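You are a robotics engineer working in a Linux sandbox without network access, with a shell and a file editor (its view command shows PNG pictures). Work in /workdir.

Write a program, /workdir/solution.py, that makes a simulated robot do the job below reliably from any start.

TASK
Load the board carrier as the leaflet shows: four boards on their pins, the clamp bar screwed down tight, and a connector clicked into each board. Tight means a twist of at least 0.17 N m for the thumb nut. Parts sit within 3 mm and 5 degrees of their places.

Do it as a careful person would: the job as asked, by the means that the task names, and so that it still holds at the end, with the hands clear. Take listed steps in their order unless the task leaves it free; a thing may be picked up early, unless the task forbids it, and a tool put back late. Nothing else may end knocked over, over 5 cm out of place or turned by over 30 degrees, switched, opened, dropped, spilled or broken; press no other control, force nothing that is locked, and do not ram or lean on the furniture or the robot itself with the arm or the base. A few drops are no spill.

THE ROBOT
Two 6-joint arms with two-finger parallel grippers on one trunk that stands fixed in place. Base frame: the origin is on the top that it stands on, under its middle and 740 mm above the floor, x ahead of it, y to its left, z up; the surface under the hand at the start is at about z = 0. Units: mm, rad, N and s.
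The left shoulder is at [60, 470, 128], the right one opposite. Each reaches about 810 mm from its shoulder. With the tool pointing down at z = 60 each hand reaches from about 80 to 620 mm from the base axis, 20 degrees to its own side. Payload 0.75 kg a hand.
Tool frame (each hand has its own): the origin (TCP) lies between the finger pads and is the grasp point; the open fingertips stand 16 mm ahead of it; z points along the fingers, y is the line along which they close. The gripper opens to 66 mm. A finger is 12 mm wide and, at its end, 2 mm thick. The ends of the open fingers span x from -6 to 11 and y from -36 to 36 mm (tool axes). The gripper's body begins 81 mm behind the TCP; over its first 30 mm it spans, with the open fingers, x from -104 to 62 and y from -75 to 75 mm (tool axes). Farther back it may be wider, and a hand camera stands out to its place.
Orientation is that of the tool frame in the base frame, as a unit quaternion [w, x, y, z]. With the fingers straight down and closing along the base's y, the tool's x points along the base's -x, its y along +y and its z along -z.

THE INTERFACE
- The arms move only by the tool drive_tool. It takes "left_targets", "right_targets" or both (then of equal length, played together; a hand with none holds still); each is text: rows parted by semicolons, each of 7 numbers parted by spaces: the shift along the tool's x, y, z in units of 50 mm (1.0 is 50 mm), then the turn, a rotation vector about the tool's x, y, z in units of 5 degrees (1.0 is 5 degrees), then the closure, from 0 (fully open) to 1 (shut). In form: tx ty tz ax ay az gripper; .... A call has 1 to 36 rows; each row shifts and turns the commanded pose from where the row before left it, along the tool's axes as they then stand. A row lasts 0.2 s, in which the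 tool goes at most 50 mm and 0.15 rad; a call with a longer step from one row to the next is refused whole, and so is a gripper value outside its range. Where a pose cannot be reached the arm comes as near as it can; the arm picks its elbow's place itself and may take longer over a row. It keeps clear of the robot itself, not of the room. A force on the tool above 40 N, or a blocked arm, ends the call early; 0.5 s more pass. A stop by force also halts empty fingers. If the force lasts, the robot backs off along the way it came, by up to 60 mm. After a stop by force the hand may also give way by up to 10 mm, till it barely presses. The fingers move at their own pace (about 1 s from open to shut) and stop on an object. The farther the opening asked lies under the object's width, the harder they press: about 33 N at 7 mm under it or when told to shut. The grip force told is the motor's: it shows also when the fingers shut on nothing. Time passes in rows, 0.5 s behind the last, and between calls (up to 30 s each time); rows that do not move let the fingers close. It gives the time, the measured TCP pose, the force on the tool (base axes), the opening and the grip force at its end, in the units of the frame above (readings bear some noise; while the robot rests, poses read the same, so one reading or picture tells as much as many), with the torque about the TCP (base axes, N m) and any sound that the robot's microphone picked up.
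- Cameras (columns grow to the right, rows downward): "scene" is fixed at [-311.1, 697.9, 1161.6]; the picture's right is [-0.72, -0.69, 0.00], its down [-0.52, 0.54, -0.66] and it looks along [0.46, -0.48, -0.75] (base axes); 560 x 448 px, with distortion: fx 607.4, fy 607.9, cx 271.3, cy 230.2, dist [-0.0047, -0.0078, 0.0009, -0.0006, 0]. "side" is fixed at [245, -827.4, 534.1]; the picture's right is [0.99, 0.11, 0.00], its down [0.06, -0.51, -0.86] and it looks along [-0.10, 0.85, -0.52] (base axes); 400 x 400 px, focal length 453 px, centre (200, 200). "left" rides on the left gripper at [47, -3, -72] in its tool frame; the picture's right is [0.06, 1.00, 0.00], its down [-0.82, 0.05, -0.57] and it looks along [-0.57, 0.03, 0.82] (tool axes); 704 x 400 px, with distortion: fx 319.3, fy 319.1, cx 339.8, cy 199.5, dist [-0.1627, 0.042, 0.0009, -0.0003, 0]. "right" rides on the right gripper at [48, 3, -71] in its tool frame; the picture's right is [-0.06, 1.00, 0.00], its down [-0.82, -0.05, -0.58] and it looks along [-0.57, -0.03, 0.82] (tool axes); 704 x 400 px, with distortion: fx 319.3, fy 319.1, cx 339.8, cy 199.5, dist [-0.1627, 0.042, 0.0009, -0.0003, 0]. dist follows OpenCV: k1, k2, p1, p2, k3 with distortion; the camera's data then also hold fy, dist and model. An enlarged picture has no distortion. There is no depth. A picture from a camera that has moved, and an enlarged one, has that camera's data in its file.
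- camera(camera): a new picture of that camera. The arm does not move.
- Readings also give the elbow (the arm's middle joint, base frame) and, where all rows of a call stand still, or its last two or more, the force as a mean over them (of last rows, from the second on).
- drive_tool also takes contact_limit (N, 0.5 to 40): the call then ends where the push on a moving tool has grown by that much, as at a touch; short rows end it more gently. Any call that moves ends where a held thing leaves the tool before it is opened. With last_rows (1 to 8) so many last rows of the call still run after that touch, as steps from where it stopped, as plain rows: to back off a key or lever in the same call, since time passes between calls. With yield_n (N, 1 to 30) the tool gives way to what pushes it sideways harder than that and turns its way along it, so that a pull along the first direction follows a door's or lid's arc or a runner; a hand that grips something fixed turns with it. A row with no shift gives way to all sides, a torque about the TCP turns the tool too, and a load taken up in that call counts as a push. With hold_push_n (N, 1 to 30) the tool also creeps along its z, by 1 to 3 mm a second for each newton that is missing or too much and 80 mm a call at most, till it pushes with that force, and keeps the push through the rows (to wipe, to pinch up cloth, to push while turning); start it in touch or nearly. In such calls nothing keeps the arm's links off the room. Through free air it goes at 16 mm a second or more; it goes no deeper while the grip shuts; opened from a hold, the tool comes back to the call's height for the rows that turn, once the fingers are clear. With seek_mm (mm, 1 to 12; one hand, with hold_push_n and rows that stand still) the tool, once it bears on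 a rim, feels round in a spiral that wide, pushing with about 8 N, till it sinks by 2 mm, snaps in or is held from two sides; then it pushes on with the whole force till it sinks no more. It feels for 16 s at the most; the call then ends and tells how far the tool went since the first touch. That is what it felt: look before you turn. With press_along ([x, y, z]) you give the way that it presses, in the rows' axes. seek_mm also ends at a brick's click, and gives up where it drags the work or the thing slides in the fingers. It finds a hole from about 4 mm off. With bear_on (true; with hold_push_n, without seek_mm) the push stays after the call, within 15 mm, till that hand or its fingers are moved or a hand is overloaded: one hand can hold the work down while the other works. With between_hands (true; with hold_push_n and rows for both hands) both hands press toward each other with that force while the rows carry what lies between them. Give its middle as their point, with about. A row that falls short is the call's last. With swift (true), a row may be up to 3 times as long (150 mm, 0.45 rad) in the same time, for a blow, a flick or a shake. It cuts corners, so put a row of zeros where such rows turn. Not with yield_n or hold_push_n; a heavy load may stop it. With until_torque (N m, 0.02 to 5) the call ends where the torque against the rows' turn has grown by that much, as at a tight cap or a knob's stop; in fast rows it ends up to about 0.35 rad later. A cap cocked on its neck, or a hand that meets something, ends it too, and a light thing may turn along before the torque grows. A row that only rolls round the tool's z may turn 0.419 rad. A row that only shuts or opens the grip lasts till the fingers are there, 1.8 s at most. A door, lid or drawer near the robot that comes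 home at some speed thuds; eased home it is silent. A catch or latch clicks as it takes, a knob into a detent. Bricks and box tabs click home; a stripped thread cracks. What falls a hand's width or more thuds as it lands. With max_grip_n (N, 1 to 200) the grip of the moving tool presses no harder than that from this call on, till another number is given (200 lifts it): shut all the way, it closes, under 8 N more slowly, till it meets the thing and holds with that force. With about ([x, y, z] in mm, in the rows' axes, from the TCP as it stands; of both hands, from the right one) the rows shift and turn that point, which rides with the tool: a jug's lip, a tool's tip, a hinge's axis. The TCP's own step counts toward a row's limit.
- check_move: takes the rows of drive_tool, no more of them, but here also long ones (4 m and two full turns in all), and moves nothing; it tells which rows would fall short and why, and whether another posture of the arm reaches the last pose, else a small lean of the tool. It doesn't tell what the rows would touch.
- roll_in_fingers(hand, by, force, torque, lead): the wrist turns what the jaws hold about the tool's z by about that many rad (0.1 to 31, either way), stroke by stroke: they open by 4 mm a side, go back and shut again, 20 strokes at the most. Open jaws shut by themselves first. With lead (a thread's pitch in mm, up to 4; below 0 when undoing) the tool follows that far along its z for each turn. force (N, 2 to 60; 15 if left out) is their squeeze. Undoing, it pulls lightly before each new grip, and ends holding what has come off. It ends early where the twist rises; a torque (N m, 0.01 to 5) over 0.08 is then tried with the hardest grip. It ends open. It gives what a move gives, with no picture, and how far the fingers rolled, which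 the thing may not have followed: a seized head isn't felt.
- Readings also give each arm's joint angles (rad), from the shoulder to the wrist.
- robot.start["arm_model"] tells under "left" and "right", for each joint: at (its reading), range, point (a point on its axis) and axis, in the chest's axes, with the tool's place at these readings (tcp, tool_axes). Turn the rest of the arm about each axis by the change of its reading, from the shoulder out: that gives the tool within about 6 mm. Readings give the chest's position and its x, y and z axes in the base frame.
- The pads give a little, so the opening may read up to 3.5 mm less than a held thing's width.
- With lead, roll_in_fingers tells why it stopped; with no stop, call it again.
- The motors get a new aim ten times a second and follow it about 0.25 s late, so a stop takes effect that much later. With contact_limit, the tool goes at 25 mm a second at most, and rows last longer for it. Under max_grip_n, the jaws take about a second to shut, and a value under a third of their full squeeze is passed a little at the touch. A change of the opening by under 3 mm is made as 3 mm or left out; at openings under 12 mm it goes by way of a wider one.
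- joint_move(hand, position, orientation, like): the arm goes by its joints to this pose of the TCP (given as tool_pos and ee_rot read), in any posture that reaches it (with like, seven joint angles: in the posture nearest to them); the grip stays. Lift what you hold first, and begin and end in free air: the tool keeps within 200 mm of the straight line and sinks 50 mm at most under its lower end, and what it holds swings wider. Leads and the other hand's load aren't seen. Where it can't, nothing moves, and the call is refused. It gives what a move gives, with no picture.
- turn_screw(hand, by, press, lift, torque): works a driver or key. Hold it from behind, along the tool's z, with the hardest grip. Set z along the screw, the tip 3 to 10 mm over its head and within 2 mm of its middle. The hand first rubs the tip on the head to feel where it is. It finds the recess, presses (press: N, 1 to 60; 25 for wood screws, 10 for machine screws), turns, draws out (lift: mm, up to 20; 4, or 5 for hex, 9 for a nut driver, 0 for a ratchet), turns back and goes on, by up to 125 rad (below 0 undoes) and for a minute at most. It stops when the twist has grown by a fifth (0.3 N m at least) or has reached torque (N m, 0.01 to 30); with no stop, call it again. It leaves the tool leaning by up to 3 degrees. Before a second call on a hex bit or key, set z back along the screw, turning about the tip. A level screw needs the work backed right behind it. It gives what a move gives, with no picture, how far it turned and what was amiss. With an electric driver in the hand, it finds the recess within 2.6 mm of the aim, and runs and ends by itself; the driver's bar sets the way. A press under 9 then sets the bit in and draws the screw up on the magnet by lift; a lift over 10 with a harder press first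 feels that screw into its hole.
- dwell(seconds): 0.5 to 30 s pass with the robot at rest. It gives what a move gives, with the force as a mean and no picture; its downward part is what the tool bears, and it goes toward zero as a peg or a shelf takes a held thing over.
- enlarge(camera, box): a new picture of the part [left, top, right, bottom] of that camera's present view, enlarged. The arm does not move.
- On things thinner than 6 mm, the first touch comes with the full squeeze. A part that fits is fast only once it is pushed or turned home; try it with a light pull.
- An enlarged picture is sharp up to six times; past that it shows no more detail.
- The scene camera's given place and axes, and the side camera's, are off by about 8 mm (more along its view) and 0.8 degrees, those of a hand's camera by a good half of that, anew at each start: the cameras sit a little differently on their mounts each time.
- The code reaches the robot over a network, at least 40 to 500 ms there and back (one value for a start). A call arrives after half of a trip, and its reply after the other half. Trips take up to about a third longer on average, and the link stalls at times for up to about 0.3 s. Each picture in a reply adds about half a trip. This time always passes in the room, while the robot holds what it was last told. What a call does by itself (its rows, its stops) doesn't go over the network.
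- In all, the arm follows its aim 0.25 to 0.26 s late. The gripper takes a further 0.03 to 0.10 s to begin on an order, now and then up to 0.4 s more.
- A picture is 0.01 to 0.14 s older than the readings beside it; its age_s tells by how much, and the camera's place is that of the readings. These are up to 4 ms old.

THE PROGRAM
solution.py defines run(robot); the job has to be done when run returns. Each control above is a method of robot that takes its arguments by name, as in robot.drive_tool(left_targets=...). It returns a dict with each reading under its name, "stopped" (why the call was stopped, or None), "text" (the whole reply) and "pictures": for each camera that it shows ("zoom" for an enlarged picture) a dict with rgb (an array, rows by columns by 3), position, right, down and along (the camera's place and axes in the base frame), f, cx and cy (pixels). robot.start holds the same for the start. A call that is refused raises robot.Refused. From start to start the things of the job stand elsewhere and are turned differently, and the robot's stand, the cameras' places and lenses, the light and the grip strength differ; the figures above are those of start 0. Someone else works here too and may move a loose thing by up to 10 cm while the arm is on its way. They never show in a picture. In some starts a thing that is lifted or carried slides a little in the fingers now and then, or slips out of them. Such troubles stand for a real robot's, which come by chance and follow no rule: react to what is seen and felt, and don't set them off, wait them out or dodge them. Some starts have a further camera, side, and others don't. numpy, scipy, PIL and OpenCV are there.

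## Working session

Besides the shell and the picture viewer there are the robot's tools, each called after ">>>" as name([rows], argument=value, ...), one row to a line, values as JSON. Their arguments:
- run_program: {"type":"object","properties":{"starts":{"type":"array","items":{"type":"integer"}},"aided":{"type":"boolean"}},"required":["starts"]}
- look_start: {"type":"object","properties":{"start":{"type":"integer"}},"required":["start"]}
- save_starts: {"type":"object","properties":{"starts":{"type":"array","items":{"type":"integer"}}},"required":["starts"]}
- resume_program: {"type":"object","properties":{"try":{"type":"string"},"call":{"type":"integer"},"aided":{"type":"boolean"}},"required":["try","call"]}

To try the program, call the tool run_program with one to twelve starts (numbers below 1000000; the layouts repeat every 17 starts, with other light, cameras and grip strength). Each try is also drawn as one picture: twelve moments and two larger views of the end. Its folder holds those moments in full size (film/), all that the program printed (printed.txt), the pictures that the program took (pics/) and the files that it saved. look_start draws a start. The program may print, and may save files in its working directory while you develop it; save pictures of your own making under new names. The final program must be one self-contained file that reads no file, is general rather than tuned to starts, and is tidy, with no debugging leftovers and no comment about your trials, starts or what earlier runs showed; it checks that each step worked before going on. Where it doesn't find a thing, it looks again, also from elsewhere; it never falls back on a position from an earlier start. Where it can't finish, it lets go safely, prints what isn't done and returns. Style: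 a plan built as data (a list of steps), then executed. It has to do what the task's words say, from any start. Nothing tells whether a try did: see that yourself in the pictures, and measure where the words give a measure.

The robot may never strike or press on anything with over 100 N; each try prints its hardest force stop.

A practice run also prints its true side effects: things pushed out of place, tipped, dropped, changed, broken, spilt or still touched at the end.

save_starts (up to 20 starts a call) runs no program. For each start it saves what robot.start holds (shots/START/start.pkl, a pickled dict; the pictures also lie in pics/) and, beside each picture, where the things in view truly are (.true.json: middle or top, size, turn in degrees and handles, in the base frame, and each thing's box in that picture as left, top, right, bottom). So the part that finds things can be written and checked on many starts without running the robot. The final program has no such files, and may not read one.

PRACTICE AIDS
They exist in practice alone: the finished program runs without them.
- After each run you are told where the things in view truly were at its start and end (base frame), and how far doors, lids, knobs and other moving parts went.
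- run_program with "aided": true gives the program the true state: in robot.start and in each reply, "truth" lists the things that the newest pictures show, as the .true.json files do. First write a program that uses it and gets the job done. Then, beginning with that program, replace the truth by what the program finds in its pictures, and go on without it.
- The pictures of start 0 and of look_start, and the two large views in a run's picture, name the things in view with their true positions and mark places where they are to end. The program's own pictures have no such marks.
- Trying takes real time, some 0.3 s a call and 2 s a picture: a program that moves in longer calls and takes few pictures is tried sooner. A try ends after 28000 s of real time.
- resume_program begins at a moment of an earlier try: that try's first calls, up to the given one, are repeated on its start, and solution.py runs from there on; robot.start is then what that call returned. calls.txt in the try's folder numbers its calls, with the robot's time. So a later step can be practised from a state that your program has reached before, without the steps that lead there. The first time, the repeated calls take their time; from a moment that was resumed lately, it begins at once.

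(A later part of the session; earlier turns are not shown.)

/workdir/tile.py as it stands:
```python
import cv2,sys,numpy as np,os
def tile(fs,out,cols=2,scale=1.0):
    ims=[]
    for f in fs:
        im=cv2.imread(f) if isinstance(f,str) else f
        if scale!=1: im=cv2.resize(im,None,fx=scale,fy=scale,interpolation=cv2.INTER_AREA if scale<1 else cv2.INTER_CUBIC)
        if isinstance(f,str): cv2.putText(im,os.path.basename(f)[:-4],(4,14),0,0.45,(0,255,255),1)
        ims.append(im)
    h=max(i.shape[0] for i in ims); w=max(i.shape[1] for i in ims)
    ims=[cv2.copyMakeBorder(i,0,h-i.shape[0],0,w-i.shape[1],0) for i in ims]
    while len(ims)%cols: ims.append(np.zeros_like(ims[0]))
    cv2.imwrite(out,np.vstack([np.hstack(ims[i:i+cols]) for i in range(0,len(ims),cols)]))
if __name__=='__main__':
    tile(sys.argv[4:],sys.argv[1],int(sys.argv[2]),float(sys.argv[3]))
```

```bash
cd /workdir && P=runs/053_start113/pics && ls $P | grep png | sed 's/.png//' | tr '\n' ' '; cat src/i_find.py
```

```text
000_left 000_right 000_scene 000_side 008_left 009_right 013_left 015_left 018_left 020_left 023_left 030_right 032_right 035_right 037_right 040_right 046_zoom 048_zoom 051_zoom 053_zoom 058_zoom 060_zoom 063_zoom 065_zoom 069_zoom 070_zoom 073_zoom 074_zoom 076_zoom 077_zoom 079_zoom 081_zoom 085_zoom 086_zoom 088_zoom 089_zoom 092_zoom 093_zoom 095_zoom 096_zoom 099_zoom 100_zoom 102_zoom 103_zoom 105_zoom 106_zoom 109_zoom 110_zoom 114_zoom 118_zoom 128_zoom 132_zoom 148_zoom 156_zoom 159_zoom 165_zoom 179_zoom 180_zoom 181_zoom 182_zoom 183_zoom 184_zoom 186_zoom 187_zoom 188_zoom 189_zoom 191_zoom 192_zoom 193_zoom 194_zoom 197_zoom 198_zoom 199_zoom 200_zoom 201_zoom 203_zoom 204_zoom 205_zoom 206_zoom 207_zoom 209_zoom 211_zoom 212_zoom 213_zoom 215_zoom 216_zoom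 217_zoom 218_zoom 219_zoom 221_zoom 222_zoom 223_zoom 227_left 229_left 231_left 233_left 235_left 241_right 243_right 245_right 247_right 249_right 254_zoom 256_zoom 257_zoom 259_zoom 260_zoom 262_zoom 263_zoom 266_zoom 267_zoom 269_zoom 270_zoom 272_zoom 273_zoom 275_zoom 276_zoom 278_zoom 279_zoom 281_zoom 282_zoom 285_zoom 286_zoom 288_zoom 290_zoom 293_left 296_left 299_left 301_left 306_right 310_right 312_right 314_right 318_zoom 320_zoom 324_zoom 328_zoom 336_zoom 339_zoom 349_zoom 357_zoom 360_zoom 365_zoom 380_zoom 381_zoom 382_zoom 383_zoom 384_zoom 385_zoom 386_zoom 387_zoom 389_zoom 390_zoom 391_zoom 393_zoom 394_zoom 395_zoom 396_zoom 397_zoom 399_zoom 400_zoom 401_zoom 402_zoom 403_zoom 404_zoom 405_zoom 406_zoom 410_left 412_left 414_left 416_left 418_left 423_right 425_right 428_right 430_right 432_right 436_zoom 439_zoom 440_zoom 443_zoom 444_zoom 446_zoom 447_zoom 449_zoom 450_zoom 452_zoom 453_zoom 455_zoom 456_zoom 458_zoom 459_zoom 461_zoom 463_zoom 467_left 471_left 473_left 475_left 480_right 483_right 485_right 488_right 492_zoom 494_zoom 497_left 499_left 501_left 503_left 505_left 511_right 513_right 515_right 517_right 519_right 523_zoom 525_zoom 526_zoom 528_zoom 529_zoom 531_zoom 532_zoom 534_zoom 535_zoom 537_zoom 539_zoom 541_zoom 542_zoom 544_zoom 545_zoom 547_zoom 549_zoom 550_zoom 554_left 557_left 559_left 561_left 567_right 570_right 572_right 574_right 578_zoom 580_zoom 583_left 585_left 587_left 590_left 592_left 597_right 599_right 601_right 603_right 605_right 609_zoom 611_zoom 612_zoom 615_zoom 616_zoom 618_zoom 619_zoom 621_zoom 622_zoom 624_zoom 625_zoom 627_zoom 628_zoom 630_zoom 631_zoom 633_zoom 635_zoom 636_zoom 640_left 643_left 645_left 647_left 653_right 656_right 658_right 660_right 664_zoom 666_zoom 669_left 671_left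 673_left 675_left 677_left 683_right 685_right 687_right 689_right 691_right 695_zoom 697_zoom 698_zoom 700_zoom 701_zoom 703_zoom 704_zoom 706_zoom 707_zoom 709_zoom 710_zoom 712_zoom 713_zoom 716_zoom 717_zoom 719_zoom 722_left 725_left 727_left 729_left 734_right 737_right 739_right 741_right 746_zoom 748_zoom 751_left 753_left 755_left 757_left 759_left 764_right 766_right 768_right 770_right 772_right 776_zoom 778_zoom 779_zoom 781_zoom 782_zoom 785_zoom 786_zoom 788_zoom 789_zoom 791_zoom 792_zoom 794_zoom 795_zoom 797_zoom 798_zoom 800_zoom 802_zoom 803_zoom 807_left 810_left 812_left 814_left 819_right 822_right 825_right 827_right 831_zoom 833_zoom 

# ---------------------------------------------------------------- finding the parts, and the arms' own errors

SURVEYS = (((170, 200, 0, 20), (215, 260, 0, 3), (265, 200, 0, -10), (310, 260, 0, -24), (230, 400, -90, 0)),
           ((240, 130, 60, 0), (300, 330, -150, 10), (300, 420, -30, -15), (190, 100, -50, -5)))


def survey(bench, round_number):
    """Pictures of the whole bench from high up, taken with shut fingers."""
    views = []
    for hand in bench.hands:
        side = np.sign(hand.linkage.base[1])
        hand.open_to(0)
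        for x, y, yaw, pitch in SURVEYS[round_number % len(SURVEYS)]:
            try:
                bench.travel(hand, pointing((x, side * y, 320), side * yaw, pitch))
                views.append(hand.snap())
            except NoWay:
                continue
        hand.open_to(FULL_OPENING)
        bench.travel(hand, bench.rest(hand))
    return views


def level_pose(T, level=0.0):
    return pose((T[0, 3], T[1, 3], level), yaw_of(T))


def calibrate(bench, sightings):
    """Choose the joints' offsets so that all pictures show the carrier in one place, flat on the bench.

    Gives how far each sighting then disagrees, in standard deviations.
    """
    def swing(point, mm, degrees):
        lever = np.block([[np.eye(3), np.cross(np.eye(3), point)], [np.zeros((3, 3)), np.eye(3)]])
        return lever @ np.diag(spread(mm, degrees) ** 2) @ lever.T

    measured = []
    for view, camera, (fit, _) in sightings:
        local = inverse(camera) @ fit.T
        noise = (np.linalg.inv(fit.information + np.eye(6) * 1e-3) + swing(inverse(local)[:3, 3], 0.7, 0.1)
                 + swing(25 * UP, 0.3, (0.6, 0.2, 0.1)))
        measured.append((view, local, np.linalg.inv(np.linalg.cholesky(noise))))

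    def adopt(values):
        for hand, angles in zip(bench.hands, np.radians(values[:16]).reshape(2, 8)):
            hand.offsets, hand.skew = angles[:6], np.r_[angles[6:], 0]
        bench.carrier.put(pose((*values[16:18], 0), values[18]))

    def misfit(values):
        adopt(values)
        return np.concatenate([weight @ untwist(inverse(bench.carrier.T) @ view.hand.forward(view.angles)
                                                @ view.hand.mount @ local) for view, local, weight in measured]
                              + [values[:16] / np.tile([0.8, 0.8, 0.8, 3, 3, 3, 0.5, 0.5], 2)])

    start = np.degrees([np.r_[hand.offsets, hand.skew[:2]] for hand in bench.hands]).ravel()
    best = least_squares(misfit, np.r_[start, bench.carrier.T[:2, 3], yaw_of(bench.carrier.T)], loss="soft_l1", f_scale=2)
    adopt(best.x)
    return np.abs(best.fun[:-16]).reshape(-1, 6).max(1)


def sight_carrier(bench, hand, swing, rough):
    """Look across the whole carrier and fit it both ways round; rough means that the hand's error is not known."""
    T = bench.carrier.T
    middle = apply(T, 25 * UP)
    slants = (32, 42, 22, 52) if swing else (22, 32, 42, 52)
    bench.visit(hand, bench.viewpoints(hand, middle, 360, hand.across(T) + swing, slants))
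    view = hand.snap(bench.carrier.corners, 55 if rough else 20)
    yaws, heights = (range(-8, 9, 2), (0, -14, 14, -28, 28)) if rough else ((0, -2, 2, -4, 4), (0, -8, 8))
    fits = []
    for flip in (0, 180):
        guesses = [pose((view.eye - middle) * mm / 360) @ turned(T, flip + yaw) for yaw in yaws for mm in heights]
        fits.append(bench.sight(view, bench.carrier, guesses, spread(30, 4), 60 if rough else 25, 1.8, None))
    return view, view.camera, fits


def calibrate_hand(bench, hand, sightings):
    """Add sightings of the carrier until four by this hand agree; says whether enough of them did."""
    def own():
        return sum(view.hand is hand for view, *_ in sightings)

    for attempt, swing in enumerate((0, 45, -45, 20, -20, 65, -65)):
        if own() == 4 or (attempt == 2 and not sightings):
            break
        try:
            view, camera, fits = sight_carrier(bench, hand, swing, own() == 0)
        except NoWay:
            continue
        if max(fit.found for fit in fits) > 0.5:
            sightings.append((view, camera, fits))
            if sum(fits[1].found - fits[0].found for *_, fits in sightings) > 0:
                bench.carrier.put(turned(bench.carrier.T, 180))
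                for *_, fits in sightings:
                    fits.reverse()
            misfits = calibrate(bench, sightings)
            if misfits.max() > 4 and own() > 2:
                sightings.pop(misfits.argmax())
                calibrate(bench, sightings)
    return own() >= 3


def find_carrier(bench, views):
    """Find the carrier, and from it the error of both arms."""
    leads = [(score, T, hand) for hand in bench.hands
             for score, T in Map([view for view in views if view.hand is hand], 20).carriers()]
    for _, T, first in sorted(leads, key=lambda lead: -lead[0])[:3]:
        bench.carrier.put(T)
        bench.things, sightings = [bench.carrier], []
        if all(calibrate_hand(bench, hand, sightings) for hand in (first, bench.other(first))):
            for view in views:
                view.hand.locate(view)
            return True
    bench.things = []
    return False


def follow_carrier(bench, views):
    """Find the carrier again, where it was or else where the pictures hint at it."""
    known = bench.carrier.T
    for T in [known] + [T for _, T in Map(views, 20).carriers()]:
        for hand in sorted(bench.hands, key=lambda hand: norm(T[:3, 3] - hand.linkage.base)):
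            bench.carrier.put(level_pose(T))
            try:
                fit = max(sight_carrier(bench, hand, 0, True)[2], key=lambda fit: fit.found)
            except NoWay:
                continue
            if fit.found > 0.5:
                bench.carrier.put(level_pose(fit.T))
                return True
    bench.carrier.put(known)
    return False


def find_leaflets(bench, views):
    feet = [T for score, T in Map(views, 0).leaflets() if score > 0.68]
    if feet:
        bench.leaflets = sum((leaflet_bulk(222).moved(T) for T in feet), Shape())


def is_white(view, T):
    """Whether a connector's top is white where its lead neither hides nor shades it; other plugs have the same shape."""
    pixels = view.project(apply(T, [[[x, y, 14] for x in range(-9, 10, 2) for y in (-4, -2, 2, 4)]]))
    colour = np.median(sorted(view.sample(view.rgb, pixels)[0], key=sum)[-12:], 0) + 5
    red, green, blue = np.log(colour / (np.median(view.rgb.reshape(-1, 3), 0) + 5))
    return 0.03 < red - blue < 0.65 and green > -0.15


def is_alike(view, kind, fit):
    """Whether a fit shows a part of that kind; a standing connector is told by its colour too, and needs fewer edges."""
    share = min(fit.found / kind.likeness, fit.length / kind.outline)
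    if kind is CONNECTOR and tilt_of(fit.T) < TIPPED:
        return share > 0.85 and is_white(view, fit.T)
    return share > 1


def confirm(bench, hand, thing, fit):
    """Check a likely fit in an enlarged picture; gives the finer fit, or None if the part is not what lies there."""
    if fit.found < 0.65 * thing.kind.likeness:
        return None
    view = hand.snap(apply(fit.T, thing.kind.bulk.corners), 10)
    fit = bench.sight(view, thing, [fit.T], spread(1.5, (0.7, 0.7, 2)), 2, 0.5, keep=2)
    return fit if is_alike(view, thing.kind, fit) else None


def inspect(bench, lead, kinds):
    """Take a close look at a place; gives the part of one of the kinds that lies there, or None."""
    try:
        hand = bench.look_at(level_pose(lead), BAR in kinds)
    except NoWay:
        return None
    things, reach = [Thing(kind, level_pose(lead, kind.level)) for kind in kinds], 35 if BOARD in kinds else 20
    view, rated = hand.snap(np.vstack([thing.corners for thing in things]), reach + 4), [(0, None)]
    for thing in things:
        yaws = {BAR: range(-4, 5), NUT: (0,)}.get(thing.kind, range(0, 360, 10))
        fit = bench.sight(view, thing, [turned(thing.T, yaw) for yaw in yaws], spread((reach, reach, 2), (0.7, 0.7, 8)),
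                          reach, 0.8 if NUT in kinds else 1.2, keep=6)
        fit = confirm(bench, hand, thing, fit)
        if fit:
            thing.put(level_pose(fit.T, thing.kind.level))
            rated.append((fit.found, thing))
    return max(rated, key=lambda item: item[0])[1]


def is_over_carrier(bench, place, margin):
    return np.all(np.abs(apply(inverse(bench.carrier.T), place)[:2]) < np.add((150, 55), margin))


def fit_fallen(bench, view, thing, place, reach):
    """The best fit of a part that lies near a place on any of its sides, at any height, yaw and lean."""
    kind, fits = thing.kind, []

    def merit(fit):
        taken = any(norm(apart(other.T, fit.T)[:2]) < 12 for other in bench.things if other.kind is kind and other is not thing)
        return 0 if taken or apply(fit.T, kind.bulk.corners)[:, 2].min() < -9 else fit.found ** 2 * fit.length

    levels = range(62 if is_over_carrier(bench, place, 30) else 14, 0, -12)
    for lie in kind.lies:
        on_axis = kind is NUT and abs(lie[2, 2]) > 0.99
        yaws = yaw_of(thing.T) + np.arange(-24, 25, 2) if kind is BAR else range(0, 360, 360 if on_axis else 10)
        guesses = [pose((*place[:2], level), yaw) @ lie for yaw in yaws for level in levels]
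        fits.append(bench.sight(view, thing, guesses, spread(reach, 2), reach, 1.0, keep=5))
    level = max(fits, key=merit)
    away, step = (level.T[:3, 3] - view.eye) / view.depth(level.T[:3, 3]), 4 if kind is BAR else 12
    leans = np.radians(step) * np.vstack([np.zeros(3), ring(0, 0, 0, 1, 6), ring(0, 0, 0, 2, 10)])
    guesses = [nudged(turned(level.T, yaw * step / 2), np.r_[mm * away, lean])
               for lean in leans for yaw in (0, -1, 1) for mm in (0, -10, 10)]
    leaning = bench.sight(view, thing, guesses, spread(8, 8), 6, 0.7, None, 8)
    best = leaning if merit(leaning) > 1.15 * merit(level) else level
    return best if merit(best) else Fit(best.T)


def cross_check(bench, view, thing, T):
    """Fit a part from another side, along the line on which a picture showed it; one picture judges distance badly."""
    hand, place, kind = view.hand, T[:3, 3], thing.kind
    bearings = attitude(hand.T)[1] + np.array([-1, 1]) * (40 if kind is BAR else 80)
    bearing = min(bearings, key=lambda yaw: abs(wrap(yaw - hand.bearing(place))))
    bench.visit(hand, bench.viewpoints(hand, place, 330 if kind is BAR else 230, bearing))
    guesses = [pose((place - view.eye) * share) @ T for share in np.linspace(-0.12, 0.12, 25)]
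    other = hand.snap(np.vstack([apply(guess, kind.bulk.corners) for guess in guesses]), 4)
    return bench.sight(other, thing, guesses, spread(2, 3), 3, 0.6, None)


def find_fallen(bench, hand, thing, place):
    """Search a picture round a place for a fallen part, then a closer one round the best fit; says whether it is there."""
    kind = thing.kind
    fit = Fit(pose((*place[:2], 12), yaw_of(thing.T)) @ kind.lies[0])
    for reach in (28, 14):
        corners = apply(fit.T, kind.bulk.corners)
        view = hand.snap(corners, reach + 10)
        fit = fit_fallen(bench, view, thing, (corners.min(0) + corners.max(0)) / 2, reach)
        if fit.found < 0.6 * kind.likeness:
            return False
    if not is_alike(view, kind, fit):
        return False
    fit = cross_check(bench, view, thing, fit.T)
    if fit.found < 0.8 * kind.likeness:
        return False
    T = raised(fit.T, max(0.0, -apply(fit.T, kind.bulk.corners)[:, 2].min()))
    thing.put(T, bench.carrier if is_over_carrier(bench, T[:3, 3], 5) else None)
    thing.askew = True
    return True


def find_again(bench, thing):
    """Look for a part round where it was left askew, from several sides; if it is not there, it is struck off."""
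    last = level_pose(thing.T, 12)
    places = [last[:3, 3]] + list(ring(*last[:3, 3], 48, 7))
    for swing in (0, 60, -60):
        with contextlib.suppress(NoWay):
            hand = bench.look_at(last, thing.kind is BAR, swing)
            if is_over_carrier(bench, last[:3, 3], 30):
                with contextlib.suppress(Setback):
                    see_resting(bench, hand.snap(bench.carrier.corners), bench.carrier, 12)
            if any(find_fallen(bench, hand, thing, place) for place in places):
                return True
    bench.things.remove(thing)
    return False


NEEDED = {BOARD: 4, BAR: 1, NUT: 2, CONNECTOR: 4}


def missing(bench):
    return [kind for kind, count in NEEDED.items() if sum(thing.kind is kind for thing in bench.things) < count]


def inspect_fallen(bench, lead, kinds):
    """Take a close look at a place; gives the missing part of one of the kinds that has fallen there, or None."""
    things = [Thing(kind, lead) for kind in kinds if kind in missing(bench)]
    with contextlib.suppress(NoWay):
        hand = bench.look_at(level_pose(lead), BAR in kinds)
        return next((thing for thing in things if find_fallen(bench, hand, thing, lead[:3, 3])), None)


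def leads(views):
    """Places where the pictures hint at parts, each with the kinds that it may hold."""
    low, high = Map(views, 12), Map(views, 22)
    return [(T, kinds) for kinds, rated, least in (((BOARD,), low.boards(), 0.08), ((BAR,), high.bars(), 0.6),
                                                   ((NUT, CONNECTOR), low.small_parts(), 0.5))
            for score, T in rated if score > least]


def beside_boards(bench):
    """Places next to the loose boards that are known; glare may have taken the green off another one there."""
    places = [thing.T @ pose(step) for thing in bench.things if thing.kind is BOARD and thing.parent is None
              for step in ring(0, 0, 0, 78, 4)]
    return [(T, (BOARD,)) for T in places if not bench.map.is_bare(T[:3, 3], 15)]


def follow_up(bench, places, look):
    """Look at one place after another until no part is missing."""
    for lead, kinds in places:
        if set(kinds) & set(missing(bench)) and bench.is_free(lead[:3, 3], 10):
            thing = look(bench, lead, kinds)
            if thing and thing.kind in missing(bench) and bench.is_free(thing.T[:3, 3], 4):
                bench.things.append(thing)


def take_stock(bench):
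    """Find the carrier and, afresh, all parts that are not on it; what one round of pictures misses, the next may show."""
    loose = [thing for thing in bench.things if not (thing is bench.carrier or thing.parent or thing.askew)]
    bench.things, bench.map, views = [thing for thing in bench.things if thing not in loose], None, []
    for round_number in range(len(SURVEYS)):
        views += survey(bench, round_number)
        if bench.map is None:
            if not (follow_carrier if bench.things else find_carrier)(bench, views):
                continue
            bench.map = Map(views, 12)
            find_leaflets(bench, views)
        places = [(thing.T, (thing.kind,)) for thing in loose] + leads(views)
        follow_up(bench, places, inspect)
        follow_up(bench, beside_boards(bench), inspect)
        if not missing(bench):
            return
    if bench.map is None:
        raise Setback("the carrier was not found")
    follow_up(bench, places, inspect_fallen)
    print('missing', [kind.name for kind in missing(bench)])  # DEV
```

View /workdir/runs/053_start113/film.png

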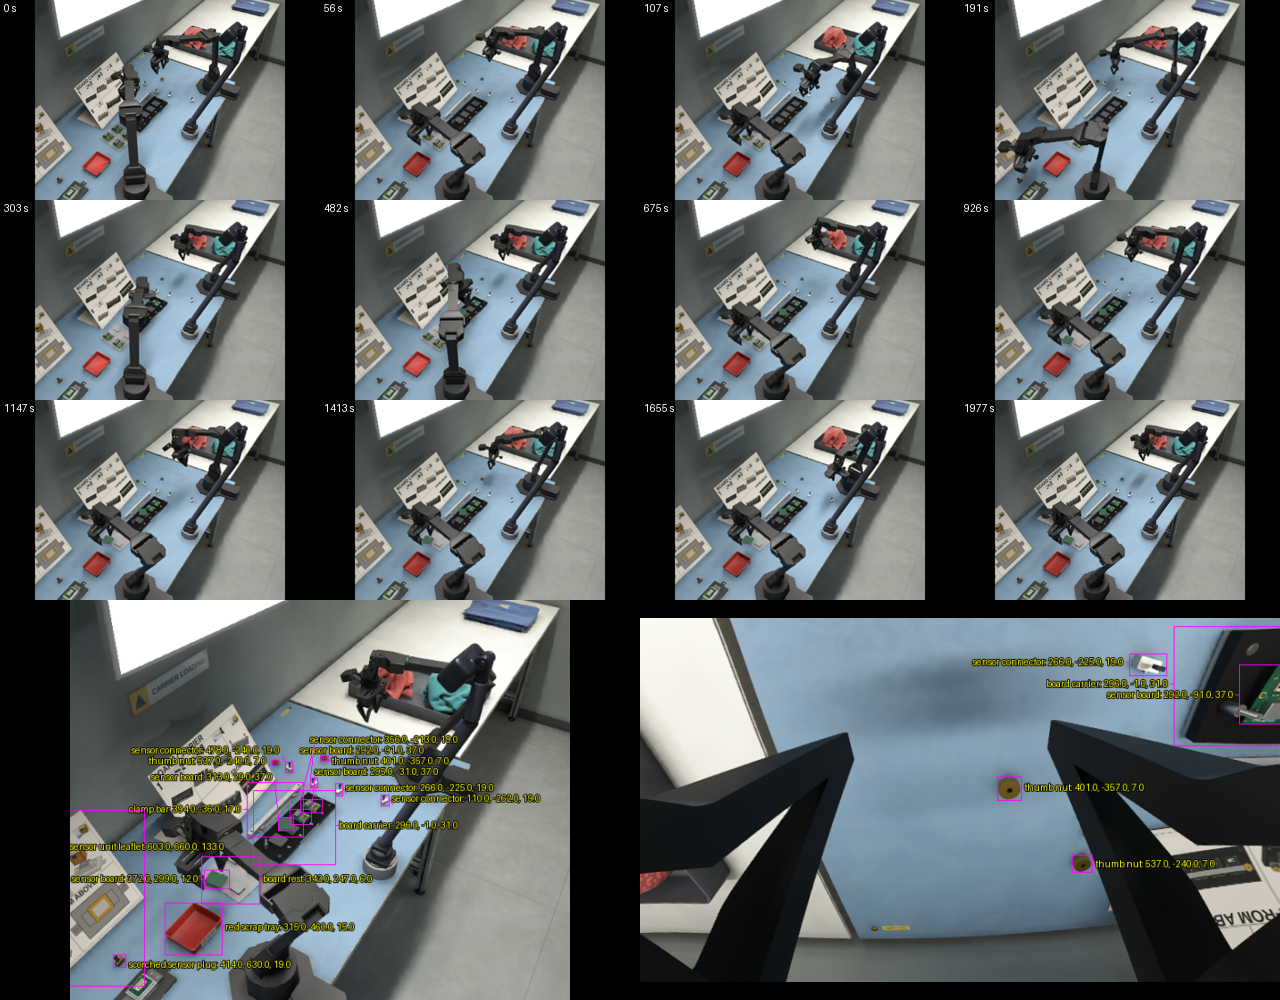

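```bash
cd /workdir && P=runs/053_start113/pics && python3 tile.py /tmp/t113.png 4 0.55 $P/156_zoom.png $P/159_zoom.png $P/165_zoom.png $P/179_zoom.png $P/180_zoom.png $P/197_zoom.png $P/360_zoom.png $P/365_zoom.png $P/380_zoom.png $P/381_zoom.png $P/393_zoom.png $P/412_left.png && sed -n 140,175p runs/053_start113/calls.txt | tr '\n' ';'; cat src/d_parts.py
```

```text
140 281.4 s drive_tool;141 284.2 s drive_tool;142 285.7 s drive_tool;143 290.3 s drive_tool;144 292.0 s drive_tool;145 295.0 s drive_tool;146 296.1 s joint_move;147 300.0 s drive_tool;148 302.5 s drive_tool;149 302.9 s enlarge;150 303.9 s enlarge;151 308.4 s enlarge;152 313.2 s enlarge;153 317.9 s enlarge;154 322.6 s enlarge;155 327.3 s enlarge;156 331.8 s enlarge;157 336.4 s enlarge;158 340.8 s enlarge;159 345.2 s enlarge;160 350.0 s enlarge;161 354.2 s enlarge;162 359.0 s enlarge;163 367.3 s drive_tool;164 367.6 s enlarge;165 368.6 s enlarge;166 373.0 s enlarge;167 377.7 s enlarge;168 382.3 s enlarge;169 386.8 s enlarge;170 391.7 s enlarge;171 396.5 s enlarge;172 401.1 s enlarge;173 405.6 s enlarge;174 410.3 s enlarge;175 420.7 s drive_tool;

# ---------------------------------------------------------------- the gripper and the parts

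FULL_OPENING, FINGERTIP, WRIST_RANGE, TIPPED = 66.0, 16.0, 2.6, 32
PAD_TOP, SPACER_TOP, BAR_LEVEL, THREAD_START, STUD_TOP = 32.1, 42.9, 42.5, 57.6, 63.0
PADS = (-90, -30, 30, 90)
PINS = ((-18, -23), (18, -1))
STUDS = ((-132, 12), (132, 12))
SOCKET = (0, -14, 1.6)


def finger_corners(opening, side, grow=0.0):
    corners = np.array([[8.1, 0, 14.5], [-1.8, 0, 14.6], [8.1, 1.7, 14.5], [-1.8, 1.7, 14.6],
                        [20.1, 4.8, -40.8], [17.9, 24.9, -36.2], [-23.9, 6.3, -44.6], [-23.9, 26, -44.6]])
    corners += grow * np.sign(corners - [3, 1, 0])
    return (corners + [0, opening / 2, 0]) * [1, side, 1]


def knuckle_corners(opening, side):
    corners = np.vstack([rod(16, -50.7, (6, 11), (27, 11), sides=10)[:, [0, 2, 1]], block((-25, 15), (4, 27), (-81, -44))])
    return (corners + [0, opening / 2, 0]) * [1, side, 1]


def finger_outline(opening):
    """The edges of the fingers that stand out against the bench in the hand's own camera."""
    shape, facing = Shape(), np.array([0.6, 0, -0.8])
    for side in (-1, 1):
        c = finger_corners(opening, side)
        shape.rows = np.vstack([shape.rows] + [edge_rows(c[a], c[b], facing, facing, 1.0)
                                               for a, b in ((2, 5), (0, 1), (0, 2), (1, 6))])
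    return shape


def finger_screen(opening):
    """What the fingers hide from the hand's own camera."""
    return Shape([solid for side in (-1, 1)
                  for solid in (finger_corners(opening, side, 0.6), knuckle_corners(opening, side))], step=100)


def gripper_bulk(opening):
    """The room that a gripper takes, with its camera and wrist."""
    tips = [(block((-6, 9), (0, 2), (15, 16)) + [0, opening / 2, 0]) * [1, side, 1] for side in (-1, 1)]
    fingers = [np.vstack([finger_corners(opening, side), tip]) for side, tip in zip((-1, 1), tips)]
    body = [block((-104, 62), (-75, 75), (-115, -81)), block((-115, 70), (-60, 60), (-215, -115)),
            block((25, 70), (-24, 24), (-90, -60))] + [knuckle_corners(opening, side) for side in (-1, 1)]
    return Shape(fingers, step=4) + Shape(body, step=10)


def robot_bulk():
    """The trunk and the feet of the arms."""
    pole = np.vstack([ring(0, 0, 60, 42, 8), ring(-150, 0, 500, 42, 8)])
    feet = [rod(60, y, (0, r), (z, r), sides=8) for y in (-470, 470) for z, r in ((25, 120), (170, 70))]
    return Shape([rod(0, 0, (0, 60), (45, 60), sides=12), pole] + feet, step=12)


def leaflet_bulk(half_width):
    """A standing leaflet, with room to spare; the middle of its front foot is the origin, x points back."""
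    section = ((-8, 0), (205, 0), (92, 278), (110, 278))
    return Shape([np.array([[x, y, z] for x, z in section for y in (-half_width, half_width)], float)], step=12)


class Kind:
    """What is known of a kind of part: its edges, the room it takes and how it may be held.

    A grip is the point between the pads, the axis along which they close, the width there and
    how far ahead of the TCP that point lies. The part looks the same after each of its turns.
    It lies at its level over the bench. Let down onto its seat, it meets it at the height of its entry,
    and under the height called lodged it has found its way in. While it is carried it may hang low by its sag.
    It counts as found where a picture shows the share of its edges called likeness.
    Its falls are the ways in which it can lie tilted or tipped over, as turns about its x and y in degrees.
    """

    def __init__(self, name, shape, bulk, grips=(), turns=(0,), level=0.0, entry=0.0, lodged=0.0, sag=4.0,
                 likeness=0.45, falls=()):
        self.name, self.shape, self.bulk = name, shape, Shape(bulk, step=4)
        self.grips, self.turns, self.level = grips, turns, level
        self.entry, self.lodged, self.sag, self.likeness = entry, lodged, sag, likeness
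        self.outline = 0.6 * shape.edges(np.array([100, 100, 300.0]))[:, 6].sum()
        self.lies = [self.laid(spin(np.radians([*fall, 0])), np.zeros(3)) for fall in ((0, 0), *falls)]

    def laid(self, turn, place):
        """The pose in which a part with that attitude stands round a place and rests on its level."""
        corners = self.bulk.corners @ turn.T
        return pose(place - np.r_[(corners.min(0) + corners.max(0))[:2] / 2, corners[:, 2].min()], turn=turn)


def make_carrier():
    plate = [block((-150, 150), (-55, 55), (2, 8), 0.9), block((-150, 150), (-55, 55), (8, 24), 1.4)]
    pads = [block((x - 20.55, x + 20.55), (-25.55, 23.55), (23.2, PAD_TOP), 0.8) for x in PADS]
    pins = [rod(x + a, b, (PAD_TOP, 1.5), (34.9, 1.5), (37.1, 0.7), sides=16) for x in PADS for a, b in PINS]
    spacers = [rod(x, y, (24, 6), (SPACER_TOP - 0.8, 6), (SPACER_TOP, 5.2)) for x, y in STUDS]
    studs = [rod(x, y, (SPACER_TOP, 3.05), (61.5, 3.05), (STUD_TOP, 2)) for x, y in STUDS]
    shape = Shape(plate + pads + pins + spacers + studs, [ring(x, -40, 24, 5) for x in (-135, 135)], 1.5)
    bulk = [block((-150, 150), (-55, 55), (0, 24))]
    bulk += [block((x - 20.5, x + 20.5), (-25.5, 23.5), (24, PAD_TOP)) for x in PADS]
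    bulk += [rod(x, y, (24, r), (z, r), sides=8) for x, y in STUDS for z, r in ((SPACER_TOP, 6), (STUD_TOP, 3.2))]
    return Kind("carrier", shape, bulk)


def make_board():
    plate, can = block((-22, 22), (-27, 27), (0, 1.65)), block((-13, 13), (4, 20), (1, 10.65), 0.6)
    walls = [block(x, y, (1.65, 5.6)) for x, y in (
        ((-14.4, -12.3), (-22.4, -5.6)), ((12.3, 14.4), (-22.4, -5.6)), ((-14.4, 14.4), (-7.7, -5.6)),
        ((-14.4, 3), (-22.4, -20.3)), ((7.2, 14.4), (-22.4, -20.3)))]
    chips = [block((-19.6, -13.6), (8, 16), (1.65, 2.35)), block((15.5, 19.5), (11, 17), (1.65, 2.3))]
    holes = [ring(x, y, 1.65, r) for x, y in PINS for r in (1.9, 2.95)]
    bulk = [plate, block((-13, 13), (4, 20), (0, 10.7)), block((-14.4, 14.4), (-22.4, -5.6), (0, 5.6))]
    grips = [((0, -8, 0.8), 0, 44, 10.5), ((0, 0, 0.8), 1, 54, 10.5), ((0, 12, 8), 0, 26, 11.5)]
    return Kind("board", Shape([plate, can] + walls + chips, holes, 1.0), bulk, grips,
                level=12, entry=5, lodged=2, sag=22, falls=((18, 0), (-18, 0), (0, 18), (0, -18)))


def make_bar():
    body = block((-145, 145), (-8, 8), (2, 10))
    shape = Shape([body], [ring(x, 0, 10, 3.5) for x, _ in STUDS], 1.5)
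    return Kind("bar", shape, [body], [((0, 0, 6), 1, 16, 8), ((0, 0, 6), 1, 16, 11.5)], (0, 180), level=12,
                entry=STUD_TOP - 2 - BAR_LEVEL, lodged=5.5, sag=22, likeness=0.72)


def make_nut():
    body, collar = rod(0, 0, (4, 12.25), (14, 12.25), sides=48), rod(0, 0, (0, 7), (4, 7))
    shape = Shape([body, collar], [ring(0, 0, 14, 3.27), ring(0, 0, 0, 3.27)[::-1]], 1.0)
    bulk = [rod(0, 0, (0, 7), (4, 12), (14, 12), sides=12)]
    return Kind("nut", shape, bulk, [((0, 0, 9), 1, 24, 10.5)], range(0, 360, 30), entry=STUD_TOP - THREAD_START,
                lodged=2.9, falls=((180, 0), (90, 0), (39, 0)))


def make_connector():
    body, key = block((-12, 12), (-6, 6), (0, 14), 0.8), block((3.5, 6.5), (-8.3, -5.5), (0.1, 4.7))
    flex, head = block((-10.5, -0.5), (-0.1, 0.1), (13, 32)), block((-10.5, -0.5), (-1.75, 1.75), (31.3, 37.8))
    plates = block((-12.1, 12.1), (-5.6, 5.6), (0.3, 5.8))
    bulk = [block((-12, 12), (-6, 6), (0, 14)), key, block((-10.5, -0.5), (-2, 2), (14, 38))]
    grips = [((0, 0, 10), 1, 12, 11.5), ((0, 0, 10), 0, 24, 11.5)]
    return Kind("connector", Shape([body, key, flex, head, plates], step=0.7), bulk, grips, entry=4, lodged=2.6,
                falls=((-90, 0), (100, 0), (0, -92), (0, 90), (0, 118)))


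CARRIER, BOARD, BAR, NUT, CONNECTOR = make_carrier(), make_board(), make_bar(), make_nut(), make_connector()


class Thing:
    """A part and where it is: on the bench, or at a pose of its own on the carrier or in a hand.

    It is fitted once it is in its final seat, and askew after it has slipped or was left lying badly.
    """

    def __init__(self, kind, T):
        self.kind, self.fitted, self.askew = kind, False, False
        self.put(T)

    def put(self, T, parent=None):
        self.parent, self.local = parent, T if parent is None else inverse(parent.T) @ T

    @property
    def T(self):
        return self.local if self.parent is None else self.parent.T @ self.local

    @property
    def corners(self):
        return apply(self.T, self.kind.bulk.corners)

    @property
    def tipped(self):
        return self.kind in (NUT, CONNECTOR) and tilt_of(self.T) > TIPPED
```

View /tmp/t113.png

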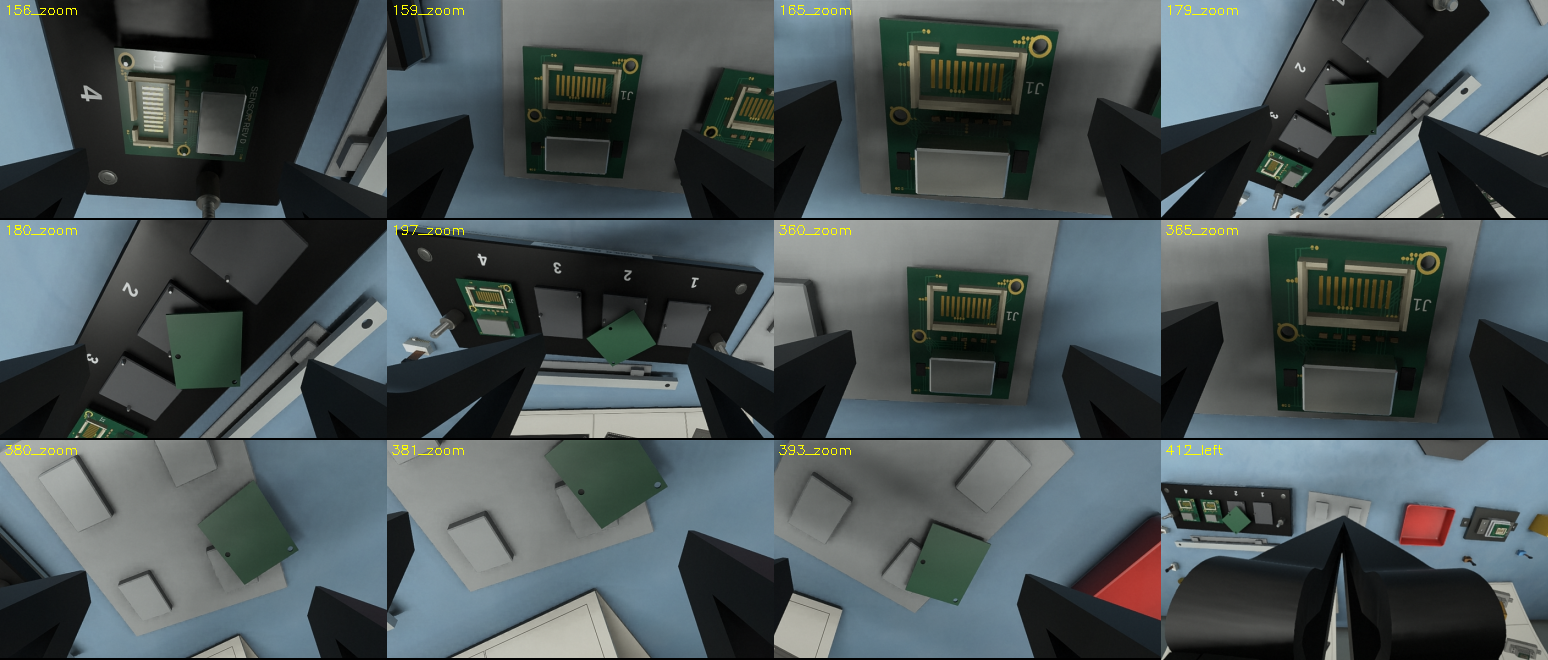

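```bash
cd /workdir && cat src/j_plan.py src/g_bench.py
```

```text
# ---------------------------------------------------------------- choosing a hand and a hold

RIGHTING_PITCH = 42


class Seat:
    """Where a part is to go: a pose on another part, or on the bench."""

    def __init__(self, parent, local, upright=False):
        self.parent, self.local, self.upright = parent, local, upright

    @property
    def T(self):
        return self.local if self.parent is None else self.parent.T @ self.local


class Hold:
    """The tool's pose in a part's frame, the width between the pads, and a key that tells it from other holds."""

    def __init__(self, local, width, key):
        self.local, self.width, self.key = local, width, key


class Move:
    """One way to carry a part to a seat: which hand, how it holds, and how the part is turned at either end."""

    def __init__(self, price, hand, hold, pick_turn, seat_turn):
        self.price, self.hand, self.hold, self.pick_turn, self.seat_turn = price, hand, hold, pick_turn, seat_turn


def widest_opening(bench, room, T, width):
    """The opening round a part that leaves the most to spare on both sides of the fingers, and that margin."""
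    options = []
    for spare in (8, 5, 3):
        opening = min(width + 2 * spare, FULL_OPENING)
        options.append((min((opening - width) / 2, room.gap(bench.gripper(opening)[1], T, spare)), opening))
        if options[-1][0] >= spare:
            break
    return max(options)[::-1]


def strain(bench, hand, room, T, width):
    """How awkward it is for a hand to hold a part at this tool pose; infinite where it cannot."""
    angles = hand.solve(T, 0.4)
    lowest = apply(T, bench.gripper(width)[0].corners)[:, 2].min()
    if angles is None or hand.solve(raised(T, 45), 0.25) is None or lowest < 1:
        return np.inf
    margin = widest_opening(bench, room, T, width)[1]
    if margin < 1.2 or room.gap(bench.gripper(width)[1], raised(T, 35), 3) < 3:
        return np.inf
    stretch, cramp, narrow, wound, flat = np.maximum(0, (0.95 + hand.linkage.crook - angles[2], angles[2] - 2.6,
                                                         1 - margin / 4, abs(angles[5]) - 2.5, 0.7 - angles[4]))
    return 6 * stretch ** 2 + 200 * cramp ** 2 + 2 * narrow + 3 * wound + flat


def moves(bench, thing, start, seat):
    """The ways to carry a part from a pose to a seat, the best first.

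    A hold that has failed counts as worse, and so does reaching under a fallen part, which may lie on anything.
    """
    kind, room, found = thing.kind, bench.room([thing]), []
    fallen = thing.askew and thing.parent is None and np.allclose(start, thing.T)
    for hand, (index, grip), flip in itertools.product(bench.hands, enumerate(kind.grips), (0, 180)):
        for lean in (0,) if seat.upright else (0, 12, -12, 24, -24) + (36, -36) * (kind.level == 0):
            point, axis, width, depth = grip
            hold = Hold(pointing(point, flip + 90 * (axis == 0), lean) @ pose(-depth * UP), width, (grip, flip, lean))
            price = 0.05 * abs(lean) + 0.3 * index + 0.2 * (flip > 0) + 0.25 * bench.mishaps[hand, hold.key] ** 2
            price += 3 * (fallen and apply(hold.local, FINGERTIP * UP)[2] < 0)
            if (found and price > min(move.price for move in found) + 1) or (flip and 180 in kind.turns):
                continue
            ends = []
            for T in (seat.T, start):
                ends.append(min((strain(bench, hand, room, T @ pose(yaw=turn) @ hold.local, hold.width), turn)
                                for turn in kind.turns))
                if ends[-1][0] == np.inf:
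                    break
            else:
                found.append(Move(price + ends[0][0] + ends[1][0], hand, hold, ends[1][1], ends[0][1]))
    return sorted(found, key=lambda move: move.price)


def occupant(bench, kind, seat):
    """The part of that kind that sits in a seat, or None."""
    return next((thing for thing in bench.things if thing.kind is kind and thing.parent is seat.parent
                 and not thing.askew and norm(apart(thing.T, seat.T)[:2]) < 15), None)


def bare_places(bench, handiness):
    """A few places apart on the bare bench, the handiest first."""
    found = []
    for place in sorted((np.array([x, y, 0.0]) for x in range(110, 400, 20) for y in range(-380, 381, 20)), key=handiness):
        if (len(found) < 5 and all(norm(place - other) > 50 for other in found)
                and bench.map.is_bare(place, 28) and bench.is_free(place, 45)):
            found.append(place)
    return found


def stopovers(bench, thing, seat):
    """Sets of places to leave a part for another hold, the handiest first: free pads for a board, else bare bench."""
    if thing.kind is BOARD:
        pads = [Seat(bench.carrier, pose((x, 0, PAD_TOP))) for x in PADS]
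        taken = [seat] + [other for other in bench.things if other.kind is BOARD and (other is not thing or not thing.askew)]
        return [[pad for pad in pads if all(norm(apart(pad.T, other.T)[:2]) > 45 for other in taken)]]
    places = bare_places(bench, lambda place: max(norm(place - hand.linkage.base) for hand in bench.hands))
    yaws = [yaw_of(seat.T)] + [yaw_of(thing.T) + turn for turn in (0, 60, -60, 120, -120)]
    return [[Seat(None, pose(place, yaw)) for place in places] for yaw in yaws]


def detours(bench, thing, seat):
    """The ways to a seat by a stopover, each as its price, the part, the stopover and the move that leads there."""
    for stops in stopovers(bench, thing, seat):
        found = []
        for stop in stops:
            first = moves(bench, thing, thing.T, stop)
            second = first and moves(bench, thing, stop.T, seat)
            if second:
                found.append((3 + first[0].price + second[0].price, thing, stop, first[0]))
        if found:
            return found
    return []


def side_moves(bench, thing, T, pitches, yaws=(0,)):
    """The ways to take a part that lies tipped over at a pose, with the hand pitched toward its top; the best first."""
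    point, _, width, deepest = min(thing.kind.grips, key=lambda grip: abs(T[2, grip[1]]))
    place, top = apply(T, point), np.degrees(np.arctan2(T[1, 2], T[0, 2]))
    room, found = bench.room([thing]), []
    yaws = range(0, 360, 30) if tilt_of(T) > 150 else yaws
    for hand, pitch, yaw, depth in itertools.product(bench.hands, pitches, yaws, np.arange(deepest, FINGERTIP + 1, 1.5)):
        tool, key = pointing(place, top + yaw, pitch) @ pose(-depth * UP), (yaw, pitch)
        price = 0.02 * abs(pitch) + 0.2 * (depth - deepest) + 0.25 * bench.mishaps[hand, key] ** 2
        found.append(Move(price + strain(bench, hand, room, tool, width), hand, Hold(inverse(T) @ tool, width, key), 0, 0))
    return sorted((move for move in found if move.price < np.inf), key=lambda move: move.price)


def righting_leg(bench, thing):
    """Where to lay a part that has tipped over, and by which move.

    The hand takes it pitched one way and lays it down pitched the other way, up to a quarter turn nearer to upright.
    Where it has no room for that, it first takes the part as it lies to a place where it has.
    """
    room, tilt = bench.room([thing]), tilt_of(thing.T)
    places = bare_places(bench, lambda place: norm(place - thing.T[:3, 3]))
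    steep = [min(RIGHTING_PITCH, tilt / 2)]
    for turn, ways in ((min(tilt, 90), (steep,)), (0, ((0, 18, -18, 36, -36), (0, 180)))):
        for move in side_moves(bench, thing, thing.T, *ways):
            options = []
            for (rank, place), yaw in itertools.product(enumerate(places), range(0, 360, 30)):
                tool = pointing(place, yaw, move.hold.key[1] - turn)
                T = thing.kind.laid((tool @ inverse(move.hold.local))[:3, :3], place)
                price = 0.1 * rank + strain(bench, move.hand, room, T @ move.hold.local, move.hold.width)
                options.append((price, T))
            for price, T in sorted(options, key=lambda option: option[0]):
                if price < 3 and (tilt_of(T) < TIPPED or any(after.price < 3 for after in side_moves(bench, thing, T, steep))):
                    return Seat(None, T), move
    raise NoWay(f"neither hand can set the {thing.kind.name} upright")


def next_leg(bench, kind, seat):
    """The part to take for a seat, the seat that it goes to next, and the move that takes it there."""
    spares = sorted((thing for thing in bench.things if thing.kind is kind and not thing.fitted),
                    key=lambda thing: norm(apart(thing.T, seat.T)[:2]))
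    spares = [thing for thing in spares if thing.askew] or spares
    if not spares:
        raise Setback(f"no {kind.name} was found")
    options = [(move.price + 0.4 * rank, thing, seat, move) for rank, thing in enumerate(spares)
               for move in moves(bench, thing, thing.T, seat)[:1]]
    for thing in spares:
        if all(option[0] > 4.5 for option in options):
            options += detours(bench, thing, seat)
    if not options:
        raise NoWay(f"neither hand can take a {kind.name} to its place")
    return min(options, key=lambda option: option[0])[1:]


# ---------------------------------------------------------------- the bench: what stands where, and ways through it

def attitude(T):
    """A tool pose's lean from straight down, as a level rotation vector, and its yaw in degrees."""
    axis = np.cross(-UP, T[:3, 2])
    lean = axis * np.arctan2(norm(axis), -T[2, 2]) / max(norm(axis), 1e-9)
    return lean, yaw_of(spin(-lean) @ T[:3, :3] @ DOWNWARD)


def pointing(xyz, yaw=0.0, pitch=0.0):
    """A tool pose with the fingers down; with a pitch they point back, against the camera's look."""
    return pose(xyz, turn=spin(np.radians(yaw) * UP) @ spin([0, np.radians(pitch), 0]) @ DOWNWARD)


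def way_through(places, start, goal, winding):
    """Tool poses, a row apart, through the places; the tool turns between the second and the last but one."""
    (lean0, yaw0), (lean1, yaw1) = attitude(start), attitude(goal)
    sweep = wrap(yaw1 - yaw0) + winding
    turn = np.radians(abs(sweep)) + norm(lean1 - lean0)
    shares = np.r_[0, np.linspace(0, 1, len(places) - 2), 1]
    way = []
    for a, b, share0, share1 in zip(places, places[1:], shares, shares[1:]):
        count = int(np.ceil(max(norm(b - a) / 18, (share1 - share0) * turn / 0.1) - 0.01))
        for part in (np.arange(count) + 1) / max(count, 1):
            share = share0 + part * (share1 - share0)
            lean, yaw = lean0 + share * (lean1 - lean0), yaw0 + share * sweep
            way.append(pose(a + part * (b - a), turn=spin(lean) @ spin(np.radians(yaw) * UP) @ DOWNWARD))
    return way or [goal]


class Bench:
    """The hands, the parts and the fixtures, as far as they are known."""

    def __init__(self, robot):
        self.robot, self.hands = robot, [Hand(robot, "left"), Hand(robot, "right")]
        self.things, self.carrier, self.map = [], Thing(CARRIER, pose()), None
        self.robot_bulk, self.leaflets = robot_bulk(), leaflet_bulk(900).moved(pose((410, 0, 0)))
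        self.grippers, self.mishaps = {}, collections.Counter()

    def other(self, hand):
        return self.hands[hand is self.hands[0]]

    def load(self, hand):
        return next((thing for thing in self.things if thing.parent is hand), None)

    def gripper(self, opening):
        opening = round(opening)
        if opening not in self.grippers:
            shape = gripper_bulk(opening)
            self.grippers[opening] = shape, Bulk(shape)
        return self.grippers[opening]

    def room(self, without=(), hand=None):
        """All that stands in the way: fixtures and parts and, for a given hand, the other one."""
        shape = self.robot_bulk + self.leaflets
        for thing in self.things:
            if thing not in without:
                shape += thing.kind.bulk.moved(thing.T)
        if hand:
            shape += self.gripper(FULL_OPENING)[0].moved(self.other(hand).T)
        return Bulk(shape)

    def is_free(self, place, mm):
        """Whether nothing known stands within so many mm of a place on the bench."""
        return self.room().distance(np.array([[*place[:2], z] for z in (5, 13, 20)]), mm) >= mm

    @staticmethod
    def gap(room, body, T, most):
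        return min(room.gap(body, T, most), apply(T, body.points)[:, 2].min())

    def route(self, hand, goal):
        """A way to the goal within reach and clear of everything: as low and as straight as may be."""
        start, load = hand.T, self.load(hand)
        shape, body = self.gripper(hand.opening)
        if load:
            sagged = inverse(start) @ raised(load.T, -load.kind.sag)
            body = Bulk(shape + load.kind.bulk.moved(load.local) + load.kind.bulk.moved(sagged))
        room = self.room([load], hand)
        ends = [(T[:3, 3], self.gap(room, body, T, 15) - 2) for T in (start, goal)]
        base, floor = hand.linkage.base, max(start[2, 3], goal[2, 3])

        def passable(way, clearance):
            angles = hand.angles
            for T in way:
                before, angles = angles, hand.solve(T, 0.2)
                if angles is None or np.abs(angles - before).max() > 0.8:
                    return False
            return all(self.gap(room, body, T, 15) >= min(clearance, *(gap + 0.2 * norm((T[:3, 3] - place)[:2])
                                                                        for place, gap in ends)) for T in way)

        if norm(apart(start, goal)[:2]) > 45:
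            floor = max(floor, 90)
        heights = [floor] + sorted((90, 120, 160, 210, 260, 320), key=lambda z: z < floor)
        for clearance, height in itertools.product((13, 6), heights):
            a, b = (hand.drawn_in(raised(T, height - T[2, 3]))[:3, 3] for T in (start, goal))
            middle = (a + b) / 2
            outward = np.r_[(middle - base)[:2], 0] / norm((middle - base)[:2])
            inner = np.r_[base[:2], height] + 330 * outward
            for between, winding in itertools.product(([], [inner], [inner, inner]), (0, 360, -360)):
                way = way_through([start[:3, 3], a, *between, b, goal[:3, 3]], start, goal, winding)
                if passable(way, clearance):
                    return way
        raise NoWay(f"no clear way for the {hand.name} hand")

    def travel(self, hand, goal, beside=False):
        """Take a hand to the goal; the other one makes room first, unless the two are to work side by side."""
        other, side = self.other(hand), np.sign(hand.linkage.base[1])
        if not beside and -side * other.T[1, 3] < 200 + max(0.0, 120 - side * goal[1, 3]):
            self.travel(other, self.rest(other), True)
        hand.renew_aim()
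        aims = [hand.linkage.forward(hand.angles_for(T)) for T in self.route(hand, goal)]
        hand.play(aims + aims[-1:])

    def viewpoints(self, hand, point, distance, bearing=None, slants=(30, 42, 18, 52), beside=False):
        """Tool poses from which the hand's camera looks at the point, the handiest first."""
        bearing = hand.bearing(point) if bearing is None else bearing
        room, fixtures = self.room([self.load(hand)], hand if beside else None), self.robot_bulk + self.leaflets
        for turn, slant in itertools.product((0, -30, 30, -60, 60, -90, 90, -130, 130, 180), slants):
            T = pointing((0, 0, 0), bearing + turn, 20 - slant)
            eye = point - distance * T[:3, :3] @ [-np.sin(np.radians(20)), 0, np.cos(np.radians(20))]
            T[:3, 3] = eye - T[:3, :3] @ hand.mount[:3, 3]
            if (hand.solve(T, 0.45) is not None and self.gap(room, self.gripper(hand.opening)[1], T, 30) >= 30
                    and not fixtures.hides(eye, np.array([point + 30 * UP]))[0]):
                yield T

    def visit(self, hand, goals, beside=False):
        """Take the hand to the first of the goals that it finds a way to."""
        for goal in itertools.islice(goals, 6):
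            try:
                return self.travel(hand, goal, beside)
            except NoWay:
                continue
        raise NoWay(f"the {hand.name} hand finds no place to look from")

    def look_at(self, T, long, swing=0):
        """Bring the nearer hand's camera to bear on a pose, for a long part from its side; gives that hand."""
        place = T[:3, 3] + 10 * UP
        for hand in sorted(self.hands, key=lambda hand: norm(place - hand.linkage.base)):
            bearing = hand.across(T) if long else hand.bearing(place)
            with contextlib.suppress(NoWay):
                self.visit(hand, self.viewpoints(hand, place, 330 if long else 230, bearing + swing))
                if hand.closure > 0:
                    hand.open_to(FULL_OPENING)
                return hand
        raise NoWay("neither hand finds a place to look from")

    def sight(self, view, thing, guesses, doubt, reach_mm, grain_mm=0.7, normal=UP, keep=4):
        """Fit a part, with any boards on it, to a picture; edges that the fingers or other parts hide are left out."""
        shape, other_hand = thing.kind.shape, self.other(view.hand)
        view.screen = view.fingers + self.gripper(other_hand.opening)[0].moved(other_hand.T)
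        for other in self.things:
            if other.parent is thing and other.kind is BOARD and not other.askew:
                shape += BOARD.shape.moved(other.local)
            elif other is not thing:
                view.screen += other.kind.bulk.moved(other.T)
        return best_fit(view, shape, guesses, doubt, reach_mm, grain_mm, keep, normal)

    @staticmethod
    def rest(hand):
        return pointing((270, 0.9 * hand.linkage.base[1], 220))
```

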